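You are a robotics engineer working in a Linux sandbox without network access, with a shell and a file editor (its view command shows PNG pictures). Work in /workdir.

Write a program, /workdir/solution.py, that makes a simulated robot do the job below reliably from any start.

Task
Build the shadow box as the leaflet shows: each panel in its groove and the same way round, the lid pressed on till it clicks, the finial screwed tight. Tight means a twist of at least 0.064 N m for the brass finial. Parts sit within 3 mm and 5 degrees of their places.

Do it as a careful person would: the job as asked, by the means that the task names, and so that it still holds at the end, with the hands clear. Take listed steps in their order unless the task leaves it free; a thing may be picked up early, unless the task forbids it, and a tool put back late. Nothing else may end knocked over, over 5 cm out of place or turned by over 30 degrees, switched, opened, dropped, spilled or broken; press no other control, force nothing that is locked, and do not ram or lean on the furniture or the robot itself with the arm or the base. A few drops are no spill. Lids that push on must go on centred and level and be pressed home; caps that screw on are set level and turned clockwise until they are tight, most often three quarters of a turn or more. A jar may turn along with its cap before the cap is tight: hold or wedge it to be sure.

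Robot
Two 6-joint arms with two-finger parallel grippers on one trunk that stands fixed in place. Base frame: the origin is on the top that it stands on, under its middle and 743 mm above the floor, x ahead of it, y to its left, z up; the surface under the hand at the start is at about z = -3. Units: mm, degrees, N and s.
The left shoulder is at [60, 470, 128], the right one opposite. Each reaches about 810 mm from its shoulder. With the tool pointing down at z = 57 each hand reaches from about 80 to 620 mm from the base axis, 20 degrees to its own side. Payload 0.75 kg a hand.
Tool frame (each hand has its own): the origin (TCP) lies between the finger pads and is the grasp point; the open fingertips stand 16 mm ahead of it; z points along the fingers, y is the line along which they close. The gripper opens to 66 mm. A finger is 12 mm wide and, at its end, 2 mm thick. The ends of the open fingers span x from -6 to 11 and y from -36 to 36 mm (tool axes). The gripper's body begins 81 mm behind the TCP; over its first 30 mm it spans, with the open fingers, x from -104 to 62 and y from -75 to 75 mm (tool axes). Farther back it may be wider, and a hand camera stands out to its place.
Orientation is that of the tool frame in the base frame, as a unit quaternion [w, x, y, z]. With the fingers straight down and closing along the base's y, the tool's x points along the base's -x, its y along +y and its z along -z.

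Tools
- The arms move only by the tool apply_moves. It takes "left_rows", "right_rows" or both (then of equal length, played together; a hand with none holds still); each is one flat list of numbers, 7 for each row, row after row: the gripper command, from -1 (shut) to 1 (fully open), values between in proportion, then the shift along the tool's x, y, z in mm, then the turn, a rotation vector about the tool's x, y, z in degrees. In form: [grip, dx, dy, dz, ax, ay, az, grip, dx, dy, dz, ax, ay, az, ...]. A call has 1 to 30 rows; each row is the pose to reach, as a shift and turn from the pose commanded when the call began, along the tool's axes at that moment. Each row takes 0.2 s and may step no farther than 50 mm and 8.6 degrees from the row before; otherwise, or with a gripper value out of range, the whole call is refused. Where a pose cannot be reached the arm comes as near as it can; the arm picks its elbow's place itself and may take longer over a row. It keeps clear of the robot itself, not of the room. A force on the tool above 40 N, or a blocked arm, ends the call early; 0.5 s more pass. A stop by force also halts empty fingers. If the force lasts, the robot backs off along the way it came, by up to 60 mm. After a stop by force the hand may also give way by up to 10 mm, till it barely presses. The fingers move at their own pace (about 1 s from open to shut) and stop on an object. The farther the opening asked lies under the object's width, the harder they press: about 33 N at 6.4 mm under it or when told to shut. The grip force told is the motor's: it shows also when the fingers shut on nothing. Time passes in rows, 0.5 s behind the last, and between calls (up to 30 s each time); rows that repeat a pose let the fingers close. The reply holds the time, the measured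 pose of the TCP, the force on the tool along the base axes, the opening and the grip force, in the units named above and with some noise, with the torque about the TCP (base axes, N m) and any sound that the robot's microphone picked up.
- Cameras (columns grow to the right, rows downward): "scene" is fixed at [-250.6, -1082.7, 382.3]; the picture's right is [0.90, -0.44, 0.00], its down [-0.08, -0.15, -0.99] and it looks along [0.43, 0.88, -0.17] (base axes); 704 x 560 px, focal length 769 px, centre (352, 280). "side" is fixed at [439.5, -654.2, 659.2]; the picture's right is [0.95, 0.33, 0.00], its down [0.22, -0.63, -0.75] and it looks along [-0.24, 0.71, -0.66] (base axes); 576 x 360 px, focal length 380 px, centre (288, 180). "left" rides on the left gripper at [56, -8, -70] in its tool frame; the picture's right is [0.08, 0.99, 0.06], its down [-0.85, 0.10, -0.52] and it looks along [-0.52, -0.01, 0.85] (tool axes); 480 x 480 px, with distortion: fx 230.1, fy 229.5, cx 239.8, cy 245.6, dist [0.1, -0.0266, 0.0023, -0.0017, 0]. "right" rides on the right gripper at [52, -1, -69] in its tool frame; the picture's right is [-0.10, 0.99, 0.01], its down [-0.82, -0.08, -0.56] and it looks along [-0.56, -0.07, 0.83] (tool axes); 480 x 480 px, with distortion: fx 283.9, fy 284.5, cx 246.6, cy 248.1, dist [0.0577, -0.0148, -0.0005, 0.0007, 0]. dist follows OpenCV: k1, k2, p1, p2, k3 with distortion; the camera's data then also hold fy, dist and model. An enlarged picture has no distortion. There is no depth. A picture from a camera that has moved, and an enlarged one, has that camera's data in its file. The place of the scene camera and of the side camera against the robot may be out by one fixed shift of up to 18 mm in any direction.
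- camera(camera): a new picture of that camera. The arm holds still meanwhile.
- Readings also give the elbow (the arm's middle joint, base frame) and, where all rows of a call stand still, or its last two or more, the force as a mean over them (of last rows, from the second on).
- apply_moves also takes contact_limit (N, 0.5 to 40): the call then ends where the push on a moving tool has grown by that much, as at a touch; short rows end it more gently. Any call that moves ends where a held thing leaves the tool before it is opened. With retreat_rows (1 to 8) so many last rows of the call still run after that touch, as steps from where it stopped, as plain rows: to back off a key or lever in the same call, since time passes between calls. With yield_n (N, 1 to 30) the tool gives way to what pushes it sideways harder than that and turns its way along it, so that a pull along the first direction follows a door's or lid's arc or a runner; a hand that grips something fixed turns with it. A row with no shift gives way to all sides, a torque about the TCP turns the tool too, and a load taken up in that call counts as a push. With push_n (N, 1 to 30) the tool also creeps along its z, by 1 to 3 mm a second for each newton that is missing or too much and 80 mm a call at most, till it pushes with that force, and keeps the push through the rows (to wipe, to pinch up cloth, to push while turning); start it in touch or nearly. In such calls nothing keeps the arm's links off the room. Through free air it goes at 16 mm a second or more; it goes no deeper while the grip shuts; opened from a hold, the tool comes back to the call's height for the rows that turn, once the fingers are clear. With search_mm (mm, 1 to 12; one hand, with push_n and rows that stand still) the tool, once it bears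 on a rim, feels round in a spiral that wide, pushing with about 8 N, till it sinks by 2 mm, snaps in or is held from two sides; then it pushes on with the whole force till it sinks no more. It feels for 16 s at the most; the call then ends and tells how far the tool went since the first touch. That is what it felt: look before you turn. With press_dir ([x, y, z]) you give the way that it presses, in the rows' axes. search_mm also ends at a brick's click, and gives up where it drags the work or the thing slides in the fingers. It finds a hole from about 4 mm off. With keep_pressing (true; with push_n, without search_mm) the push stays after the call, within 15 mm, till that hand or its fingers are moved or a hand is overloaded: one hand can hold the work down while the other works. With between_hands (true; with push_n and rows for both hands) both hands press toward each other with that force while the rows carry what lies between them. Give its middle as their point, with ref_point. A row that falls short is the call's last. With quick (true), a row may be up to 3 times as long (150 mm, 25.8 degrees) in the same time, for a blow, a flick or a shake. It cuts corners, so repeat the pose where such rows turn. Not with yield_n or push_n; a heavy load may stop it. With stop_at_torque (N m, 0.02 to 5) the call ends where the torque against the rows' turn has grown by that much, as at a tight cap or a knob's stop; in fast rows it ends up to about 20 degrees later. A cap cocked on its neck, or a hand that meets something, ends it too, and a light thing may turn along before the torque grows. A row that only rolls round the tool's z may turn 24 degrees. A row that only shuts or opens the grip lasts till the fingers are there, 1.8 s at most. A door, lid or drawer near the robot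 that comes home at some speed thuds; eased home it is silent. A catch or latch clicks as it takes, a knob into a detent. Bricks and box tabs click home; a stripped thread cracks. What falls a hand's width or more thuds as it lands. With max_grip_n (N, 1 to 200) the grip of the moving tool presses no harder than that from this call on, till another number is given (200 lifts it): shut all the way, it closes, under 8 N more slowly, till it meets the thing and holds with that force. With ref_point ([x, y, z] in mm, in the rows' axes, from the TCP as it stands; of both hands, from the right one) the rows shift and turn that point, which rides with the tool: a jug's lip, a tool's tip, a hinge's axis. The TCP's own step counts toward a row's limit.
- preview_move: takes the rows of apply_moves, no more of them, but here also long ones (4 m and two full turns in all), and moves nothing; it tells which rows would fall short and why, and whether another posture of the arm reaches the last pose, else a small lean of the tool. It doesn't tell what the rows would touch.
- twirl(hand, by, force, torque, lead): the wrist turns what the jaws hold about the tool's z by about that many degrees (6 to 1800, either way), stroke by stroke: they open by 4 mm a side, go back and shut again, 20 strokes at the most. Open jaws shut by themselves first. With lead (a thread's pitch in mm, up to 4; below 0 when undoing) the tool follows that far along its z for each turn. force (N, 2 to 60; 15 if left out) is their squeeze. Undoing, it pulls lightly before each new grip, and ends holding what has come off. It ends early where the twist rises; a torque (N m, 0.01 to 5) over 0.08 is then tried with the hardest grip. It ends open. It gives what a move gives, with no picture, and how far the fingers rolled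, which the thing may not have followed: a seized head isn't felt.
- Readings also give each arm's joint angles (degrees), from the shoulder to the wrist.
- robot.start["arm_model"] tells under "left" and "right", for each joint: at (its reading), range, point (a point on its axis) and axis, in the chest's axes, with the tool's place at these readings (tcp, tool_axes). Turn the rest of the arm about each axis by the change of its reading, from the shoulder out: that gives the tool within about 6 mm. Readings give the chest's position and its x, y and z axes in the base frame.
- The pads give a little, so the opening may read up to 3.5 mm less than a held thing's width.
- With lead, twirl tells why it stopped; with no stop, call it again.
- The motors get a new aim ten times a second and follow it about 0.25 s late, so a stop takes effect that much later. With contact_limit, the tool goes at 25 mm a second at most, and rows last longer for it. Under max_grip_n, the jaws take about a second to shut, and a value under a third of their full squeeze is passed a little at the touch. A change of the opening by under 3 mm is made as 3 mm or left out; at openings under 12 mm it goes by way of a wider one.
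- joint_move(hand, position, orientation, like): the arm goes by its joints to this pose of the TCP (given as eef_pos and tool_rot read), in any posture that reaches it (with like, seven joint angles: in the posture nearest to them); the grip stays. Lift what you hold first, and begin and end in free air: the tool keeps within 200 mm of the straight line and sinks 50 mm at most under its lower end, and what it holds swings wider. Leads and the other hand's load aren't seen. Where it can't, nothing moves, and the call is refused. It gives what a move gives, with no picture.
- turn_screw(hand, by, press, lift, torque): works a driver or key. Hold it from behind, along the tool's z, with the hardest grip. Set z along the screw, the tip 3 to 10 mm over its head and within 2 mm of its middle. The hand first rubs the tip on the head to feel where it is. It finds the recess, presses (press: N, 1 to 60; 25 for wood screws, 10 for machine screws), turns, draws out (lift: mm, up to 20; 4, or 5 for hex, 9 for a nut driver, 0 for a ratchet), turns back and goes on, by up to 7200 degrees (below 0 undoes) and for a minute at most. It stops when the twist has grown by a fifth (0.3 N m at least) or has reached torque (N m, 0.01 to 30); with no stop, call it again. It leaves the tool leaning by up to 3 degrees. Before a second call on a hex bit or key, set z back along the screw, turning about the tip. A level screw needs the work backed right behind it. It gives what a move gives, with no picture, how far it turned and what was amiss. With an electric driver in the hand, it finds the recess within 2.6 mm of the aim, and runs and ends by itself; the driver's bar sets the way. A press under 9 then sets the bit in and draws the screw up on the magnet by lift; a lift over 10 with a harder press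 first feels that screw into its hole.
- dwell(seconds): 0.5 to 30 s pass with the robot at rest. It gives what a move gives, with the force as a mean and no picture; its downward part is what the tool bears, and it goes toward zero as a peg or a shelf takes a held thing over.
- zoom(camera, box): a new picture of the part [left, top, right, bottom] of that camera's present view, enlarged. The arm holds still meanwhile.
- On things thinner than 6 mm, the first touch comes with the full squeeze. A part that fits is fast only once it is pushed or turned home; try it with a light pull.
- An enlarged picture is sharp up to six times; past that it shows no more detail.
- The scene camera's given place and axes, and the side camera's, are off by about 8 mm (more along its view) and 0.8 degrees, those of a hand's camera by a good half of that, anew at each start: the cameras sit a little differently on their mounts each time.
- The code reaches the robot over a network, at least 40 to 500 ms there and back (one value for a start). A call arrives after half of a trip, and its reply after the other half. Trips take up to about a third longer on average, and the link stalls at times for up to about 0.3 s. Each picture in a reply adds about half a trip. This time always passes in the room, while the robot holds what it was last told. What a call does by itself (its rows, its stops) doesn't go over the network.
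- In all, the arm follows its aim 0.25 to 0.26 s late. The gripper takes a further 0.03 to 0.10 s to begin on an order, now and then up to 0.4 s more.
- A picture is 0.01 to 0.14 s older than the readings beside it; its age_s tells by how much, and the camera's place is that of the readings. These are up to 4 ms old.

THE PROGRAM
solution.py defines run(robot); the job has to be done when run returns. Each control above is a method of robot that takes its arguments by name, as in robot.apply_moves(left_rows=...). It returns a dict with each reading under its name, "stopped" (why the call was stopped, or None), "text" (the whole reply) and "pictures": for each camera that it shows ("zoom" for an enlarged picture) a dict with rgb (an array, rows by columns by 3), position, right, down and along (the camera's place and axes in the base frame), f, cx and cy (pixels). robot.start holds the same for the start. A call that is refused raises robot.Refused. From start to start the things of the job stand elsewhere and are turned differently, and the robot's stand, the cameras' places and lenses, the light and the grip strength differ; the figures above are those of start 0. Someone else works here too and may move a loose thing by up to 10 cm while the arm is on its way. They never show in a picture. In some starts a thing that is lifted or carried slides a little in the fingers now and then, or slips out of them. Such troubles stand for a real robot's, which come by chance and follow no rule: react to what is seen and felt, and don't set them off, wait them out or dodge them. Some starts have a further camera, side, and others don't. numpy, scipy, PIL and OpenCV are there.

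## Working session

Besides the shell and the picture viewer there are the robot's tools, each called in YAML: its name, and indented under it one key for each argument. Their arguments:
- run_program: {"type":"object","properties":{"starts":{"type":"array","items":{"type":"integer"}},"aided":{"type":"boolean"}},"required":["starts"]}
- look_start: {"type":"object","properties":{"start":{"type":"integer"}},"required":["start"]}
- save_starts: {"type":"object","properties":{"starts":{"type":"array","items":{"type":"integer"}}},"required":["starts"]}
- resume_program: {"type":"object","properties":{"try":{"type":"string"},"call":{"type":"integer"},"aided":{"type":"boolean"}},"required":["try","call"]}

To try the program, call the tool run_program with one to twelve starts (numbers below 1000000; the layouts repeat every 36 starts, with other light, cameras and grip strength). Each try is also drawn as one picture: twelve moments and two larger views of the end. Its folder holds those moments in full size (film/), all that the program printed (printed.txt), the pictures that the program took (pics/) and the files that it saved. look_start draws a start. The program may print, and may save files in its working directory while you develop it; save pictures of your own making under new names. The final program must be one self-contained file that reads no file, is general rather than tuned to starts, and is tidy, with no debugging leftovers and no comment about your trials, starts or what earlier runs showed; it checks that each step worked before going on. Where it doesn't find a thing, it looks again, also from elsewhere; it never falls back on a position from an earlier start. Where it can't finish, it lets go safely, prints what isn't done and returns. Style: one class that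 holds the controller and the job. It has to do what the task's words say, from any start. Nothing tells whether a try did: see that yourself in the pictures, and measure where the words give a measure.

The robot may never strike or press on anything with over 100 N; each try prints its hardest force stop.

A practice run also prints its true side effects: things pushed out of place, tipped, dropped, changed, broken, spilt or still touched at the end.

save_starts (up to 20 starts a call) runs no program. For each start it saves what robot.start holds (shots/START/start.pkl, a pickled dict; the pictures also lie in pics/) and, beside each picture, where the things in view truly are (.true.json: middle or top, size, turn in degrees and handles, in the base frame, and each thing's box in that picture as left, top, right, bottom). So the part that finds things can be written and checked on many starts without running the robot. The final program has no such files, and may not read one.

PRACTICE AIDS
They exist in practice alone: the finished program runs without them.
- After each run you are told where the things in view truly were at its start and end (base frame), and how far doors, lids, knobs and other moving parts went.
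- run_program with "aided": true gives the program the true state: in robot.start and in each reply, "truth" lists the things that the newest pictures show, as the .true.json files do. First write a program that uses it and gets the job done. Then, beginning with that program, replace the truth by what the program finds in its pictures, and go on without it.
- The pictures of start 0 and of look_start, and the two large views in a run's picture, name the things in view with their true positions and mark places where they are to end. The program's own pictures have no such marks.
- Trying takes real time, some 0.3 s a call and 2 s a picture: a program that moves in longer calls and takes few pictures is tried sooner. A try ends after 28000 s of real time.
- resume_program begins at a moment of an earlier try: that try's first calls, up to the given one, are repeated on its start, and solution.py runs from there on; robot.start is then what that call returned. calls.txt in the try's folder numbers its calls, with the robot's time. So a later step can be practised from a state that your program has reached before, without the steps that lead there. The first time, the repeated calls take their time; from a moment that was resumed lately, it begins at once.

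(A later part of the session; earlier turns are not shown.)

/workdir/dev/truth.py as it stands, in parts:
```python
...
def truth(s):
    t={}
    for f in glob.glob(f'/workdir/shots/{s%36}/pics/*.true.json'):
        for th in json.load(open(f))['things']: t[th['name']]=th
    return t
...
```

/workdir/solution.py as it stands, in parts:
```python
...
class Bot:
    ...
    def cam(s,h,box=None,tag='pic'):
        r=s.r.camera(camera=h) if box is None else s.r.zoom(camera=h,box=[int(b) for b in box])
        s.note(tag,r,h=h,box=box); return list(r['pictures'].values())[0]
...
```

```bash
cd /workdir && ls && ls dev runs | head -80 && cat dev/lib0.py dev/lib1.py
```

```text
dev
pics
runs
sheet.py
shots
solution.py
start0
v
dev:
collect.py
fit0.py
fit1.py
kcal.py
lib0.py
lib1.py
models.py
truth.py

runs:
003_start0
004_start0
005_start0
006_start0
006_start1
006_start3
006_start5
007_start108
007_start109
007_start110
007_start111
007_start112
007_start113
007_start114
007_start115
007_start116
007_start117
007_start118
007_start119
008_start111
008_start24
import numpy as np, cv2, pickle, time
from scipy.spatial.transform import Rotation as Rot
np.set_printoptions(suppress=True,precision=2,linewidth=200)
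def q2R(q): return Rot.from_quat([q[1],q[2],q[3],q[0]]).as_matrix()
def R2q(R):
    q=Rot.from_matrix(R).as_quat(); return [float(q[3]),float(q[0]),float(q[1]),float(q[2])]
DOWN=np.diag([-1.,1,-1])
def rv(v): return cv2.Rodrigues(np.radians(np.asarray(v,float)))[0]
def logR(R): return np.degrees(Rot.from_matrix(R).as_rotvec())
def Rz(a): return rv([0,0,a])
def Ry(a): return rv([0,a,0])
def Rx(a): return rv([a,0,0])
def T(R=np.eye(3),p=(0,0,0)):
    M=np.eye(4); M[:3,:3]=R; M[:3,3]=p; return M
def inv(M): return T(M[:3,:3].T,-M[:3,:3].T@M[:3,3])
def unit(v): v=np.asarray(v,float); return v/np.linalg.norm(v)
def ortho(R):
    u,_,v=np.linalg.svd(R); return u@v
def campose(p): return T(ortho(np.array([p['right'],p['down'],p['along']]).T),p['position'])
def toolpose(r,h): return T(q2R(r[h+'_tool_rot']),r[h+'_eef_pos'])
J=[0,1,3,4,5,6]
class Kin:
    def __init__(s,start,h):
        m=start['arm_model'][h]; c=np.array(start['chest position']); A=np.array(start['chest axes']).T
        s.at=np.array(m['at'])[J]; s.rng=np.array(m['range'])[J]
        s.pt=np.array(m['point'])[J]+c; s.ax=np.array([unit(m['axis'][j]) for j in J])
        s.M=T(ortho(np.array(m['tool_axes']).T),np.array(m['tcp'])+c)
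    def fk(s,q,full=False):
        M=np.eye(4); P=[];A=[]
        for i in range(6):
            P.append(M[:3,:3]@s.pt[i]+M[:3,3]);A.append(M[:3,:3]@s.ax[i])
            R=rv(s.ax[i]*(q[i]-s.at[i])); M=M@T(R,s.pt[i]-R@s.pt[i])
        M=M@s.M
        return (M,np.array(P),np.array(A)) if full else M
    def ik(s,G,q):
        q=np.array(q,float)
        for it in range(60):
            M,P,A=s.fk(q,True)
            e=np.r_[G[:3,3]-M[:3,3],4*logR(G[:3,:3]@M[:3,:3].T)]
            if np.abs(e).max()<1e-3: break
            Jm=np.c_[np.radians(np.cross(A,M[:3,3]-P)),4*A].T
            d=np.linalg.solve(Jm.T@Jm+1e-2*np.eye(6),Jm.T@e)
            q=q+d*min(1,20/np.abs(d).max())
        return q,np.abs(e).max()
class Bot:
    def __init__(s,robot):
        s.r=robot; s.last=robot.start; s.log=[]
        s.kin={h:Kin(robot.start,h) for h in('left','right')}
        s.mount={h:inv(toolpose(robot.start,h))@campose(robot.start['pictures'][h]) for h in s.kin}
        s.cmd={h:toolpose(robot.start,h) for h in s.kin}; s.grip={h:1. for h in s.kin}
        s.truth={}
        s.note('start',robot.start)
    def note(s,tag,r,**kw):
        if 'left_eef_pos' in r: s.last=r
        for t in r.get('truth') or []: s.truth[t['name']]=t
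        s.log.append(dict(tag=tag,r=r,last={k:v for k,v in s.last.items() if k not in('pictures','truth','text')},cmd={h:c.copy() for h,c in s.cmd.items()},**kw)); return r
    def jm(s,h,G,like=None):
        try:
            kw={} if like is None else dict(like=like)
            r=s.r.joint_move(hand=h,position=[float(x) for x in G[:3,3]],orientation=R2q(G[:3,:3]),**kw)
        except s.r.Refused as e:
            print('refused',e); return None
        s.cmd[h]=G.copy()
        if r['stopped']: print('jm stopped',r['stopped'])
        return s.note('jm',r,h=h)
    def lin(s,h,G,step=30,astep=7,hold=0,tag='lin',**kw):
        while True:
            D=inv(s.cmd[h])@G; v=np.r_[D[:3,3],logR(D[:3,:3])]
            n=max(1,int(np.ceil(max(np.linalg.norm(v[:3])/step,np.linalg.norm(v[3:])/astep))))
            m=min(n,30-hold)
            rows=[[s.grip[h],*(v*(i+1)/n)] for i in range(m)]; rows+=[rows[-1]]*hold
            r=s.r.apply_moves(**{h+'_rows':[float(x) for x in np.ravel(rows)]},**kw)
            s.cmd[h]=s.cmd[h]@T(rv(v[3:]*m/n),v[:3]*m/n)
            s.note(tag,r,h=h)
            if r['stopped']: print('stopped',r['stopped']); return r
            if m==n: return r
    def pose(s,h): return toolpose(s.last,h)
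    def fix(s,h,G,n=1):
        for i in range(n):
            M=s.pose(h); C=s.cmd[h]
            s.lin(h,T(G[:3,:3]@M[:3,:3].T@C[:3,:3],C[:3,3]+G[:3,3]-M[:3,3]))
    def eye(s,h,pos,tgt,down,up=0):
        z=unit(np.array(tgt,float)-pos); x=unit(np.cross(down,z)); y=np.cross(z,x)
        return T(np.array([x,y,z]).T@Rx(-up),pos)@inv(s.mount[h])
    def cam(s,h,box=None,tag='pic'):
        r=s.r.camera(camera=h) if box is None else s.r.zoom(camera=h,box=[int(b) for b in box])
        s.note(tag,r,h=h,box=box); return list(r['pictures'].values())[0]
    def tiles(s,h,n=2,tag='tile',rows=None):
        w=480//n
        for j in range(rows or n):
            for i in range(n): s.cam(h,[i*w,j*w,i*w+w,j*w+w],tag)
    def save(s): pickle.dump(s.log,open('log.pkl','wb'))
SIDE={'left':-1,'right':1}
L1=np.hypot(300,60); BEND=np.degrees(np.arctan2(60,300)); L2=300.; L3=199.7
def joints(r,h): return np.array(r[h+'_joint angles'])[J]*[SIDE[h],1,1,SIDE[h],1,SIDE[h]]
def shoulder(h): return np.array([60.3,-470.*SIDE[h],128.1])
def chain(h,q):
    R0=Rz(q[0]); R1=R0@Ry(q[1]+BEND); R2=R0@Ry(q[1]+q[2]); R3=R2@Rz(q[3]); R4=R3@Ry(q[4]); R5=R4@Rz(q[5])
    S=shoulder(h); E=S+L1*R1[:,2]; W=E+L2*R2[:,2]
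    return T(R5,W+L3*R5[:,2]),np.array([S,S,E,W,W,W]),np.array([R0[:,2],R0[:,1],R0[:,1],R2[:,2],R3[:,1],R4[:,2]])
def fk(h,q): return chain(h,q)[0]
def ik(h,G):
    w=G[:3,3]-L3*G[:3,2]-shoulder(h); d=np.linalg.norm(w)
    if d>L1+L2-1: return None
    a=np.degrees([np.arctan2(w[1],w[0]),np.arccos(w[2]/d),np.arccos((d*d+L1**2-L2**2)/2/d/L1),np.arccos((d*d+L2**2-L1**2)/2/d/L2)])
    R=(Rz(a[0])@Ry(a[1]+a[3])).T@G[:3,:3]
    return np.r_[a[0],a[1]-a[2]-BEND,a[2]+a[3]+BEND,np.degrees([np.arctan2(R[1,2],R[0,2]),np.arccos(R[2,2]),np.arctan2(R[2,1],-R[2,0])])]
def okq(q): return q is not None and -25<q[1]<60 and 25<q[2]<170 and abs(q[3])<100 and 15<q[4]<122 and abs(q[5])<170
def jmove(b,h,q1,tag='move',hold=0):
    q0=ik(h,b.cmd[h]); n=1
    while True:
        P=[fk(h,q0+(q1-q0)*i/n) for i in range(n+1)]
        if all(np.linalg.norm(A[:3,3]-B[:3,3])<45 and np.linalg.norm(logR(A[:3,:3].T@B[:3,:3]))<8 for A,B in zip(P,P[1:])): break
        n+=1
    P=P[1:]+[P[-1]]*hold
    for i in range(0,len(P),20):
        D=[inv(b.cmd[h])@M for M in P[i:i+20]]
        r=b.r.apply_moves(**{h+'_rows':[float(x) for M in D for x in(b.grip[h],*M[:3,3],*logR(M[:3,:3]))]})
        b.cmd[h]=P[i:i+20][-1]
        if r['stopped']: print('stopped',r['stopped']); b.cmd[h]=toolpose(r,h)
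        b.note(tag,r,h=h)
    return r
```

```bash
cd /workdir && cat dev/fit1.py dev/models.py dev/truth.py
```

```text
from lib0 import *
from types import SimpleNamespace as NS
from scipy.spatial import ConvexHull
from scipy import ndimage as ndi
def box(x,y,z): return np.array([[a,b,c] for a in x for b in y for c in z],float)
def prism(poly,axis,span):
    return np.array([np.insert(np.array(p,float),axis,v) for v in span for p in poly])
def hull_planes(V):
    eq=ConvexHull(V).equations
    return eq[np.unique(np.round(eq,3)+0.,axis=0,return_index=True)[1]]
def make_shape(parts,step=3.):
    solids=[V for V,c in parts]; planes=[hull_planes(V) for V in solids]; A=[];B=[];Tt=[];base=0
    for V,pl in zip(solids,planes):
        on=np.abs(V@pl[:,:3].T+pl[:,3])<1e-3
        for a,b in np.argwhere(np.tril(on.astype(int)@on.T>=2,-1)):
            n=max(1,int(round(np.linalg.norm(V[a]-V[b])/step)))
            A+=[base+a]*n;B+=[base+b]*n;Tt+=list((np.arange(n)+.5)/n)
        base+=len(V)
    V=np.vstack(solids);A=np.array(A);B=np.array(B);Tt=np.array(Tt)[:,None]
    D=V[B]-V[A]; D/=np.linalg.norm(D,axis=1)[:,None]
    return NS(P=V[A]*(1-Tt)+V[B]*Tt,D=D,planes=planes,A=A,B=B,t=Tt,V=V,solids=solids,paint=[c for V,c in parts])
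def feat(rgb):
    x=np.log(cv2.GaussianBlur(rgb.astype(np.float32),(0,0),.8)+12)
    return np.dstack([x.mean(2),x[...,0]-x[...,2],(x[...,0]+x[...,2])/2-x[...,1]]).astype(np.float32)
def make_view(p,pose=None,wb=0):
    rgb=p['rgb']; g=cv2.GaussianBlur(rgb,(0,0),2).astype(int)
    dark=((g.max(2)<62)&(g.max(2)-g.min(2)<14)).astype(np.uint8)
    dark=cv2.dilate(cv2.morphologyEx(dark,cv2.MORPH_OPEN,np.ones((7,7))),np.ones((13,13)))
    return NS(rgb=rgb,F=feat(rgb)-np.float32(wb),f=p['f'],c=np.array([p['cx'],p['cy']])-.5,cam=pose or NS(pose=campose(p)),mask=dark>0)
def xf(M,P): return P@M[:3,:3].T+M[:3,3]
def project(v,X):
    Y=xf(inv(v.cam.pose),X); return Y[...,:2]/np.maximum(Y[...,2:],1)*v.f+v.c,Y
def rays(v,u): return np.c_[(u-v.c)/v.f,np.ones(len(u))]@v.cam.pose[:3,:3].T
def cast(v,u,bodies):
    "depth, body index, paint, upness of the first face hit"
    d0=rays(v,u); z=np.full(len(u),1e4); who=np.full(len(u),-1); paint=np.full(len(u),-1); up=np.zeros(len(u))
    for i,b in enumerate(bodies):
        R=b.pose[:3,:3]; eye=(v.cam.pose[:3,3]-b.pose[:3,3])@R/b.s; d=d0@R/b.s
        for V,pl,c in zip(b.shape.solids,b.shape.planes,b.shape.paint):
            den=d@pl[:,:3].T+1e-12; t=-(pl[:,:3]@eye+pl[:,3])/den
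            tin=np.where(den<0,t,0); t0=tin.max(1); k=(t0<np.where(den>0,t,1e4).min(1))&(t0<z)
            z[k]=t0[k]; who[k]=i; paint[k]=c; up[k]=(pl[:,:3]@R[2])[tin[k].argmax(1)]
    return z,who,paint,up
def linearise(v,body,k):
    X=xf(body.pose,body.shape.P[k]*body.s); u,Y=project(v,X)
    t=project(v,X+.1*body.shape.D[k]@body.pose[:3,:3].T)[0]-u; ln=np.linalg.norm(t,axis=1)+1e-9; t/=ln[:,None]
    n=np.c_[-t[:,1],t[:,0]]
    g=np.c_[n,-(n*Y[:,:2]).sum(1)/Y[:,2]]*(v.f/Y[:,2:])@v.cam.pose[:3,:3].T
    return X,u,n,g,np.minimum(ln*10*Y[:,2]/v.f,1),Y[:,2]
def contour(v,body,others=()):
    k=np.arange(len(body.shape.P)); X,u,n,g,fo,z=linearise(v,body,k); h,w=v.rgb.shape[:2]
    k=k[(z>20)&(u>3).all(1)&(u[:,0]<w-4)&(u[:,1]<h-4)]
    k=k[~v.mask[u[k,1].astype(int),u[k,0].astype(int)]]
    d,who,paint,up=(a.reshape(4,-1) for a in cast(v,np.vstack([u[k]+o*n[k] for o in(-1.5,1.5,-.05,.05)]),[body,*others]))
    seen=d[2:].min(0)>z[k]-1
    paint=np.where(who==0,paint,-1)
    border=(paint[0]!=paint[1])&(paint[2]!=paint[3]); crease=(paint[0]==paint[1])&(paint[0]>=0)&((up[1]-up[0])*(up[3]-up[2])>.2)
    side=np.where(border,np.where(paint[1]>paint[0],1,-1),np.sign(up[1]-up[0])); m=seen&(border|crease)
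    return NS(k=k[m],side=side[m],border=border[m],paint=paint[:2].max(0)[m])
PAINT=np.array([[.52,-.04,.17,0,9],[.8,.45,.3,0,9],[1.3,-.35,.4,0,9],[.75,.0,.2,0,9],[0.1,0,.3,-1.3,.45]])
def like(F,p): return np.exp(-.5*(((F[...,1]-p[...,0])**2+2*(F[...,2]-p[...,1])**2)/p[...,2]**2+((F[...,0]-p[...,3])/p[...,4])**2))
def table_tone(pics):
    F=np.vstack([feat(p['rgb'])[:180:4,::4].reshape(-1,3) for p in pics]); m=np.median(F,0)
    for r in(.2,.1,.05): m=np.median(F[np.linalg.norm((F-m)*[.2,1,1],axis=1)<r],0)
    return m
def profiles(v,c,u,n,R):
    o=np.arange(-R-2,R+3); t=np.c_[n[:,1],-n[:,0]]; F=0
    for a in(-2,0,2):
        q=(u[:,None]+a*t[:,None]+o[None,:,None]*n[:,None]).astype(np.float32)
        F=F+cv2.remap(v.F,q[...,0],q[...,1],cv2.INTER_LINEAR,borderMode=cv2.BORDER_REPLICATE)/3
    G=(F[:,3:-1]-F[:,1:-3])/2; L=like(F,PAINT[c.paint][:,None]); pos=(c.side>0)[:,None]
    lin=np.where(pos,L[:,4:],L[:,:-4]); lout=np.where(pos,L[:,:-4],L[:,4:])
    S=np.where(c.border[:,None],np.linalg.norm(G*[1,1.5,1.5],axis=2),np.maximum(G[...,0]*c.side[:,None],0))
    return S*np.exp(F[:,2:-2,0]),S/(S+.03)*(S>.01)*np.where(c.border[:,None],(.15+.85*lin)*(1-.75*lout),.1+.5*lin)
def peaks(S,Q,R,sig):
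    a,b,c=S[:,:-2],S[:,1:-1],S[:,2:]
    off=np.arange(-R+1,R)+np.clip(.5*(a-c)/np.minimum(a-2*b+c,-1e-9),-.5,.5)
    sc=np.where((b>=a)&(b>c),Q[:,1:-1],0)
    j=(sc*np.exp(-.5*(off/sig)**2)).argmax(1); i=np.arange(len(S))
    return off[i,j],sc[i,j]
def match(v,body,c,sig):
    X,u,n,g,fo,z=linearise(v,body,c.k); R=int(2.5*sig)+2
    off,sc=peaks(*profiles(v,c,u,n,R),R,sig); return X,g,off,sc,fo
def nudge(M,d): return T(rv(np.degrees(d[3:]))@M[:3,:3],M[:3,3]+d[:3])
def fit1(v,body,sigs=(10,8,6,4,3,2,1.5,1,1),others=(),prior=(20,20,20,.1,.1,.1)):
    for i,sig in enumerate(sigs):
        if i%4==0: c=contour(v,body,others)
        if len(c.k)<10: return 0
        X,g,off,sc,fo=match(v,body,c,sig)
        Jm=np.c_[g,np.cross(X-body.pose[:3,3],g)]; d=np.zeros(6)
        for it in range(4):
            w=sc*fo/(1+((off-Jm@d)/(.8*sig))**2)**2/(.5*sig)**2
            d=np.linalg.solve(Jm.T@(Jm*w[:,None])+np.diag(1/np.array(prior)**2),Jm.T@(w*off))
        body.pose=nudge(body.pose,d)
    return float(np.sum(fo*sc*(np.abs(off)<1))/fo.sum())
def shifts(v,body,R,K=4,others=()):
    c=contour(v,body,others); X,u,n,g,fo,z=linearise(v,body,c.k)
    o=np.arange(-R,R+1,2); vote=np.zeros((len(o),len(o)))
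    for p in set(c.paint):
        m=np.pad(cv2.GaussianBlur(like(v.F,PAINT[p]),(0,0),2),R+6,'edge'); k=c.border&(c.paint==p)
        for sg in(1,-1):
            for (x,y),w in zip((u+sg*4*n*c.side[:,None]+6)[k].astype(int),fo[k]): vote+=sg*w*m[y:y+2*R+1:2,x:x+2*R+1:2]
    pk=np.argwhere(vote==ndi.maximum_filter(vote,5)); pk=pk[np.argsort(-vote[tuple(pk.T)])][:K]
    out=[]; um=u.mean(0); C=v.cam.pose
    for y,x in pk:
        a=unit(np.r_[(um-v.c)/v.f,1]); b=unit(np.r_[(um+[o[x],o[y]]-v.c)/v.f,1])
        out.append(C@T(rv(np.degrees(np.cross(a,b))))@inv(C)@body.pose)
    return out
def search(v,body,R=50,K=3,others=(),**kw):
    best=(-1,body.pose)
    for M in shifts(v,body,R,K,others):
        body.pose=M; s=fit1(v,body,others=others,**kw)
        if s>best[0]: best=(s,body.pose)
    body.pose=best[1]; return best[0]
def draw(v,bodies,z=1):
    im=cv2.resize(v.rgb[:,:,::-1],None,fx=z,fy=z,interpolation=cv2.INTER_CUBIC).copy()
    for b in bodies:
        c=contour(v,b,[o for o in bodies if o is not b]); u=project(v,xf(b.pose,b.shape.P[c.k]*b.s))[0]
        for p,bd in zip((u+.5)*z-.5,c.border): cv2.circle(im,tuple((p*8).astype(int).tolist()),6*z,(255,0,255) if bd else (255,0,0),-1,cv2.LINE_AA,3)
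    return im
def fit_dims(fn,par,free,obs,sigs,step=2.):
    for sig in sigs:
        sh=make_shape(fn(NS(**par)),step); dP=[]
        for f in free:
            dV=np.vstack([V for V,c in fn(NS(**{**par,f:par[f]+.01}))])-sh.V; dP.append((dV[sh.A]*(1-sh.t)+dV[sh.B]*sh.t)*100)
        N=len(free)+6*len(obs); Js=[];O=[];W=[]; pr=[.05]*len(free)
        for i,(vs,b) in enumerate(obs):
            b.shape=sh; pr+=list(getattr(b,'pr',[.05]*6))
            for v in vs:
                c=contour(v,b,getattr(b,'others',())); k=c.k
                if len(k)<3: continue
                X,g,off,sc,fo=match(v,b,c,sig)
                Jm=np.zeros((len(k),N)); Jm[:,:len(free)]=np.array([(g*(d[k]*b.s@b.pose[:3,:3].T)).sum(1) for d in dP]).T
                Jm[:,len(free)+6*i:len(free)+6*i+6]=np.c_[g,np.cross(X-b.pose[:3,3],g)]
                Js.append(Jm);O.append(off);W.append(sc*fo)
        Jm=np.vstack(Js);O=np.hstack(O);W=np.hstack(W);d=np.zeros(N)
        for it in range(4):
            w=W/(1+((O-Jm@d)/(.8*sig))**2)**2
            d=np.linalg.solve(Jm.T@(Jm*w[:,None])+np.diag(pr),Jm.T@(w*O))
        for f,x in zip(free,d): par[f]+=x
        for i,(vs,b) in enumerate(obs): b.pose=nudge(b.pose,d[len(free)+6*i:][:6])
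    print(', '.join(f'{k}={x:.2f}' for k,x in par.items()),'inl',np.mean((np.abs(O)<1)&(W>0)).round(3))
    return par
from fit1 import *
exec(open('/workdir/dev/lib1.py').read())
def case(p):
    S=[box((-p.bx,p.bx),(-p.by,p.by),(0,p.bz)),box((-p.xi,p.xi),(p.yi,p.yb),(p.bz,p.H))]
    for s in(-1,1):
        S.append(box((s*p.xi,s*p.xo),(p.yf,p.yb),(p.bz,p.H)))
        for i in range(7):
            y=p.g0-(i-.5)*p.pitch; a=(p.pitch-p.gw)/2; t=(p.pitch-p.mouth)/2
            hi=[(y+a,p.bz),(y+a,p.H-p.ch),(y+t,p.H-p.dr)]; lo=[(y-t,p.H-p.dr),(y-a,p.H-p.ch),(y-a,p.bz)]
            if i==0: hi=[(p.r0,p.bz),(p.r0,p.H-p.dr)]
            if i==6: lo=[(p.r6,p.H-p.dr),(p.r6,p.bz)]
            S.append(prism(hi+lo,0,(s*p.xr,s*p.xi)))
    return [(V,0) for V in S]
CASE=dict(bx=88,by=45.9,bz=10.66,xi=70.76,xo=77.84,yi=31.5,yb=35.63,yf=-35.27,H=112.2,dr=-.08,g0=27.58,pitch=11.03,gw=3.74,mouth=7.77,ch=6.4,xr=65.7,r0=32,r6=-35.4)
def lid(p):
    S=[(box((-p.ax,p.ax),(s*p.iy,s*p.ay),(0,p.h)),0) for s in(-1,1)]+[(box((s*p.ix,s*p.ax),(-p.iy,p.iy),(0,p.h)),0) for s in(-1,1)]
    S=[(box((-p.ax,p.ax),(s*p.iy,s*p.ay),(p.t,p.h)),0) for s in(-1,1)]+[(box((s*p.ix,s*p.ax),(-p.iy,p.iy),(p.t,p.h)),0) for s in(-1,1)]
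    S+=[(box((-p.ax,p.ax),(s*(p.ay-4),s*p.ay),(0,p.t)),0) for s in(-1,1)]+[(box((s*(p.ax-4),s*p.ax),(4-p.ay,p.ay-4),(0,p.t)),0) for s in(-1,1)]
    S.append((box((-p.ix,p.ix),(-p.bar,p.bar),(p.t,p.h)),0))
    S.append((prism([(s*x,z) for s in(-1,1) for x,z in((p.gx,p.h),(p.gx,p.g1),(p.tx,p.g2))],1,(p.gc-p.gy,p.gc+p.gy)),1))
    S.append((prism([(p.sr*np.cos(a),p.gc+p.sr*np.sin(a)) for a in np.arange(10)*np.pi/5],2,(p.g2,p.sz)),2))
    return S
LID=dict(ax=82.6,ay=40.1,h=13,t=8,ix=66,iy=25,bar=8,gx=75,g1=20,tx=10,g2=45,gy=6,gc=0,sr=2.8,sz=53)
def fingers(p,o=66):
    return [(np.array([[x,s*(o/2+y),z] for xs,ys,z in(((p.x0,p.x1),(p.i0,p.o0),16),((p.x2,p.x3),(p.i1,p.o1),-20)) for x in xs for y in ys]),4) for s in(-1,1)]
FING=dict(x0=-4,x1=5,i0=0,o0=1.5,x2=-12,x3=13,i1=1,o1=15)
from truth import truth
def scale(s):
    t=truth(s); return np.sum([t[n]['size'] for n in('grooved case','gabled lid','slotted board')])/(176+92+114.55+165.2+80.2+53+190+210+16)
def load7(s):
    L=pickle.load(open(f'/workdir/runs/007_start{s}/log.pkl','rb'))
    for e in L:
        if 'zoom' in e['r'].get('pictures',{}): e['p']=e['r']['pictures']['zoom']
    wb={h:table_tone([e['p'] for e in L if e['tag']=='survey' and e['h']==h]) for h in SIDE}
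    return L,wb
import json,glob,numpy as np
def truth(s):
    t={}
    for f in glob.glob(f'/workdir/shots/{s%36}/pics/*.true.json'):
        for th in json.load(open(f))['things']: t[th['name']]=th
    return t
if __name__=='__main__':
    N=['grooved case','sky panel','gabled lid','brass finial','slotted board']
    A=np.array([np.hstack([truth(s)[n]['size'] for n in N]) for s in range(36)])
    big=A.mean(0)>40; s=A[:,big].sum(1); s/=s.mean(); s*=(A[:,0]/s).mean()/175
    print(s.round(3)); print((A/s[:,None]).mean(0).round(2)); print((A/s[:,None]).std(0).round(2))
    for b in('slotted board','panel board'):
      out=[]
      for i in range(36):
        t=truth(i); B=t[b]; a=np.radians(B['yaw']); R=np.array([[np.cos(a),np.sin(a)],[-np.sin(a),np.cos(a)]]); o=[]
        for n,p in t.items():
            if n.endswith('panel') or n.endswith('pane'):
                d=R@(np.array(p['centre'][:2])-B['centre'][:2])/s[i]
                if abs(d).max()<100: o.append((round(d[1],1),round(d[0],1),(p['centre'][2]-B['foot_top_z'][0])/s[i],p['tilt']))
        out.append(sorted(o))
      out=np.array([o for o in out if len(o)==3]); print(b,len(out),out.mean(0).round(1).tolist(),out.std(0).round(1).tolist())
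```

View /workdir/start0/pics/000_side.png

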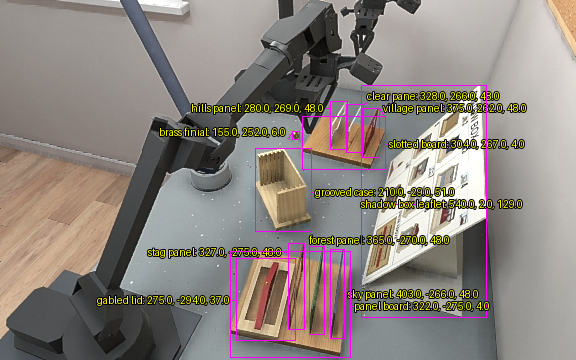

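```bash
cd /workdir && n=$(cat dev/lib0.py dev/lib1.py | wc -l) && tail -n +$((n+1)) solution.py; cat dev/kcal.py; cat sheet.py; python - <<'E'
import sys; sys.path.insert(0,'dev')
from truth import truth
import json
for k,v in truth(0).items(): print(k, {a:b for a,b in v.items() if a not in('name',)})
E
```

```text
def run(robot):
    b=Bot(robot)
    try: go(b)
    finally: b.save()
def rows(b,h,Q,tag):
    D=[inv(b.cmd[h])@fk(h,q) for q in Q]
    r=b.r.apply_moves(**{h+'_rows':[float(x) for M in D for x in(b.grip[h],*M[:3,3],*logR(M[:3,:3]))]})
    b.cmd[h]=fk(h,Q[-1]); b.note(tag,r,h=h)
def go(b):
    rng=np.random.default_rng(1)
    home={h:T(DOWN,[260,-SIDE[h]*300,330]) for h in SIDE}
    for h in SIDE:
        b.lin(h,T(DOWN,[*b.cmd[h][:2,3]*.85+.15*shoulder(h)[:2],300])); b.jm(h,home[h])
    h='right'; G=T(Rz(90)@DOWN,[220,-10,215]); q0=ik(h,G); jmove(b,h,q0)
    A=np.array([1,1.5,2,1.5,1.5,1.5])
    for tag,prof in(('ramp1',[-1.5,-1.5,0,0]),('ramp3',[-1.5,-1.5,-1,-.5,0,0]),('ramp6',[-1.5,-1.5,-1.25,-1,-.75,-.5,-.25,0,0]),('dith',[1,-.9,.8,-.7,.6,-.5,.4,-.3,.2,-.1,0,0])):
        for k in range(10):
            q=q0+rng.uniform(-.3,.3,6); rows(b,h,[q+A*a for a in prof],tag)
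            b.note(tag+'_d',b.r.dwell(seconds=2),h=h)
    c=b.truth['grooved case']; s=c['size'][0]/176; C=T(Rz(c['yaw']),[*c['centre'][:2],c['foot_top_z'][0]])
    Gs=[C@T(Rz(a)@DOWN,[0,33.5*s,112*s+4]) for a in(0,180)]; G=min(Gs,key=lambda G:abs(ik(h,G)[5]))
    up=T(p=[0,0,60]); b.grip[h]=0
    jmove(b,h,ik(h,up@G)); b.fix(h,up@G,2); b.lin(h,inv(up)@b.cmd[h],step=10); b.fix(h,G)
    b.grip[h]=-1; r=b.lin(h,b.cmd[h],hold=3); print(r['right_opening'],r['right_gripper_force'],r['right_wrist_force'])
    b.lin(h,T(p=[0,0,40])@b.cmd[h],step=8); print(b.last['right_eef_pos'],G[:3,3]); b.cam('scene');b.cam('side');b.cam(h)
    M=T(p=[c['centre'][0]-80,c['centre'][1]-30,0])@T(Rz(-50))@T(p=-C[:3,3]*[1,1,0])
    b.lin(h,M@b.cmd[h],step=10,astep=4); b.cam('scene');b.cam('side');b.cam(h); b.lin(h,T(p=[0,0,-40])@b.cmd[h],step=5)
    b.grip[h]=0; b.lin(h,b.cmd[h],hold=2); b.lin(h,T(p=[0,0,100])@b.cmd[h])
import sys,os; sys.path[:0]=['dev','.']
from models import *; from sheet import sheet; from truth import truth
from scipy.optimize import least_squares
def scale(s):
    t=truth(s); return np.sum([t[n]['size'] for n in('grooved case','gabled lid','slotted board')])/(176+92+114.55+165.2+80.2+53+190+210+16)
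def load(run):
    fn=f'runs/{run}/fits.pkl'
    if os.path.exists(fn): return pickle.load(open(fn,'rb'))
    L=pickle.load(open(f'runs/{run}/log.pkl','rb')); s=int(run.split('start')[1]); c=truth(s)['grooved case']
    sh=make_shape(case(NS(**CASE))); C=T(Rz(c['yaw']),[*c['centre'][:2],c['foot_top_z'][0]]); out=[]; obs=[]; prev={}; cur={}
    for e in L:
        if e['tag']=='move': prev[e['h']]=cur.get(e['h']); cur[e['h']]=joints(e['last'],e['h'])
        if e['tag']!='case_z': continue
        h=e['h']; v=make_view(e['r']['pictures']['zoom']); b=NS(shape=sh,s=scale(s),pose=C.copy()); sc=search(v,b,R=80)
        out.append(dict(h=h,q=joints(e['last'],h),qc=ik(h,e['cmd'][h]),qp=prev[h],cam=v.cam.pose,obj=inv(v.cam.pose)@b.pose,sc=sc,C=C,tool=toolpose(e['last'],h)))
        if sc>.2: obs.append(([v],b))
    if 0: fit_dims(case,dict(CASE),[k for k in CASE if k not in('bx','r0')],obs,(2,1.5,1,1,1))
    pickle.dump(out,open(fn,'wb')); return out
if __name__=='__main__':
  for run in sys.argv[1:]:
    D=load(run); print(np.percentile([d['sc'] for d in D],[0,10,50,100]))
    for h in SIDE:
        E=[d for d in D if d['h']==h and d['sc']>.15]
        mount=np.mean([inv(fk(h,d['q']))@d['cam'] for d in E],0); mount[:3,:3]=ortho(mount[:3,:3])
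        for d in E: d['q']=ik(h,d['cam']@inv(mount))
        print(h,len(E),'fkerr',np.abs([fk(h,d['q'])[:3,3]-d['tool'][:3,3] for d in E]).max())
        def grav(q):
            M,P,A=chain(h,q); g=np.zeros(6)
            for m,c,n in((.8,(P[0]+P[2])/2,2),(.75,(P[2]+P[3])/2,3),(.9,P[3]+90*M[:3,2]-8*M[:3,0],6)):
                g[:n]+=(np.cross(c-P[:n],[0,0,-9.8e-3*m])*A[:n]).sum(1)
            return g
        for d in E: d['g']=grav(d['q'])
        def err(x,d,mode):
            C=nudge(d['C'],np.r_[x[:3],np.radians(x[3:6])]); m=mount@T(rv(x[9:12]),x[6:9])
            q=d['q']+x[12:18]+x[18:24]*d['g']+(mode>0)*x[24:30]*np.sign(d['q']-d['qp'])+(mode>1)*x[30:36]*np.tanh(d['g']/.02)*[0,0,0,1,1,1]
            M=fk(h,q)@m; Mo=C@inv(d['obj']); P=M@d['obj']
            return np.r_[xf(P,np.array([0,0,80.]))-xf(C,np.array([0,0,80.])),4*logR(P[:3,:3]@C[:3,:3].T)]
        for mode in(0,1,2):
            def res(x): return np.r_[np.hstack([err(x,d,mode) for d in E]),x[:3]*1,x[3:6]*[10,10,1],x[6:9]/10,x[9:12],x[12:]*.1]
            if mode==0: print(' raw',res(np.zeros(36))[:6*len(E)].reshape(-1,6).std(0)/[1,1,1,4,4,4])
            r=least_squares(res,np.zeros(36),loss='soft_l1',f_scale=1,max_nfev=12); x=r.x; R=r.fun[:6*len(E)].reshape(-1,6)/[1,1,1,4,4,4]
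            print(' case',x[:6],'mount',x[6:12],'\n off',x[12:18],'flex',x[18:24],'\n dir',x[24:30],'gs',x[30:]);  print(' rms',R.std(0),np.median(abs(R),0))
import cv2, numpy as np, sys
def sheet(ims, out, cols, size=None, labels=None):
    o=[]
    for i,im in enumerate(ims):
        lab=None
        if isinstance(im,str): lab=im.split('/')[-1][:-4]; im=cv2.imread(im)
        if labels: lab=str(labels[i])
        if size:
            s=min(size[0]/im.shape[1],size[1]/im.shape[0])
            im=cv2.resize(im,None,fx=s,fy=s,interpolation=cv2.INTER_AREA if s<1 else cv2.INTER_CUBIC)[:size[1],:size[0]]
            c=np.zeros((size[1],size[0],3),np.uint8); c[:im.shape[0],:im.shape[1]]=im; im=c
        im=im.copy()
        if lab: cv2.putText(im,lab,(3,14),0,.5,(0,0,0),3);cv2.putText(im,lab,(3,14),0,.5,(0,255,255),1)
        o.append(im)
    while len(o)%cols: o.append(o[0]*0)
    cv2.imwrite(out,np.vstack([np.hstack(o[i:i+cols]) for i in range(0,len(o),cols)]))
if __name__=='__main__':
    sheet(sys.argv[4:],sys.argv[1],int(sys.argv[2]),(int(sys.argv[3]),)*2)
grooved case {'centre': [210.0, -29.0, 51.0], 'size': [168.0, 88.0, 109.0], 'yaw': -51.0, 'tilt': 0, 'foot_top_z': [-3.0, 106.0], 'box': [-13, -5, 85, 83]}
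sky panel {'centre': [403.0, -266.0, 48.0], 'size': [133.0, 3.0, 95.0], 'yaw': 97.0, 'tilt': 0, 'foot_top_z': [0.0, 96.0]}
hills panel {'centre': [280.0, 269.0, 48.0], 'size': [133.0, 3.0, 95.0], 'yaw': -94.0, 'tilt': 0, 'foot_top_z': [0.0, 96.0], 'box': [198, 106, 327, 146]}
village panel {'centre': [375.0, 262.0, 48.0], 'size': [133.0, 3.0, 95.0], 'yaw': 86.0, 'tilt': 0, 'foot_top_z': [0.0, 96.0], 'box': [188, 179, 293, 226]}
forest panel {'centre': [365.0, -270.0, 48.0], 'size': [133.0, 3.0, 95.0], 'yaw': 97.0, 'tilt': 0, 'foot_top_z': [0.0, 96.0]}
stag panel {'centre': [327.0, -275.0, 48.0], 'size': [133.0, 3.0, 95.0], 'yaw': -83.0, 'tilt': 0, 'foot_top_z': [0.0, 96.0]}
clear pane {'centre': [328.0, 266.0, 48.0], 'size': [133.0, 3.0, 95.0], 'yaw': 86.0, 'tilt': 0, 'foot_top_z': [0.0, 96.0], 'box': [193, 146, 308, 190]}
gabled lid {'centre': [275.0, -294.0, 37.0], 'size': [157.0, 76.0, 50.0], 'yaw': 97.0, 'tilt': 0, 'foot_top_z': [12.0, 62.0]}
brass finial {'centre': [155.0, 252.0, 6.0], 'size': [19.0, 19.0, 29.0], 'yaw': 120.0, 'tilt': 90, 'foot_top_z': [-3.0, 16.0]}
slotted board {'centre': [304.0, 267.0, 4.0], 'size': [181.0, 200.0, 15.0], 'yaw': -94.0, 'tilt': 0, 'foot_top_z': [-3.0, 12.0], 'box': [181, 17, 358, 221]}
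shadow box leaflet {'centre': [540.0, 2.0, 129.0], 'size': [420.0, 193.0, 265.0], 'yaw': -91.0, 'tilt': 0, 'foot_top_z': [-3.0, 262.0], 'box': [-15, 184, 210, 463]}
panel board {'centre': [322.0, -275.0, 4.0], 'size': [181.0, 200.0, 15.0], 'yaw': -83.0, 'tilt': 0, 'foot_top_z': [-3.0, 12.0]}
```

```bash
cd /workdir && python - <<'E'
s=open('solution.py').read()
s=s.replace("(('ramp1',[-1.5,-1.5,0,0]),('ramp3',[-1.5,-1.5,-1,-.5,0,0]),('ramp6',[-1.5,-1.5,-1.25,-1,-.75,-.5,-.25,0,0]),('dith',[1,-.9,.8,-.7,.6,-.5,.4,-.3,.2,-.1,0,0]))","(('dith',[.7,-.65,.6,-.55,.5,-.45,.4,-.35,.3,-.25,.2,-.15,.1,-.05,0,0]),)")
s=s.replace("b.cam('side');","")
open('solution.py','w').write(s)
E
```

```text
(no output)
```

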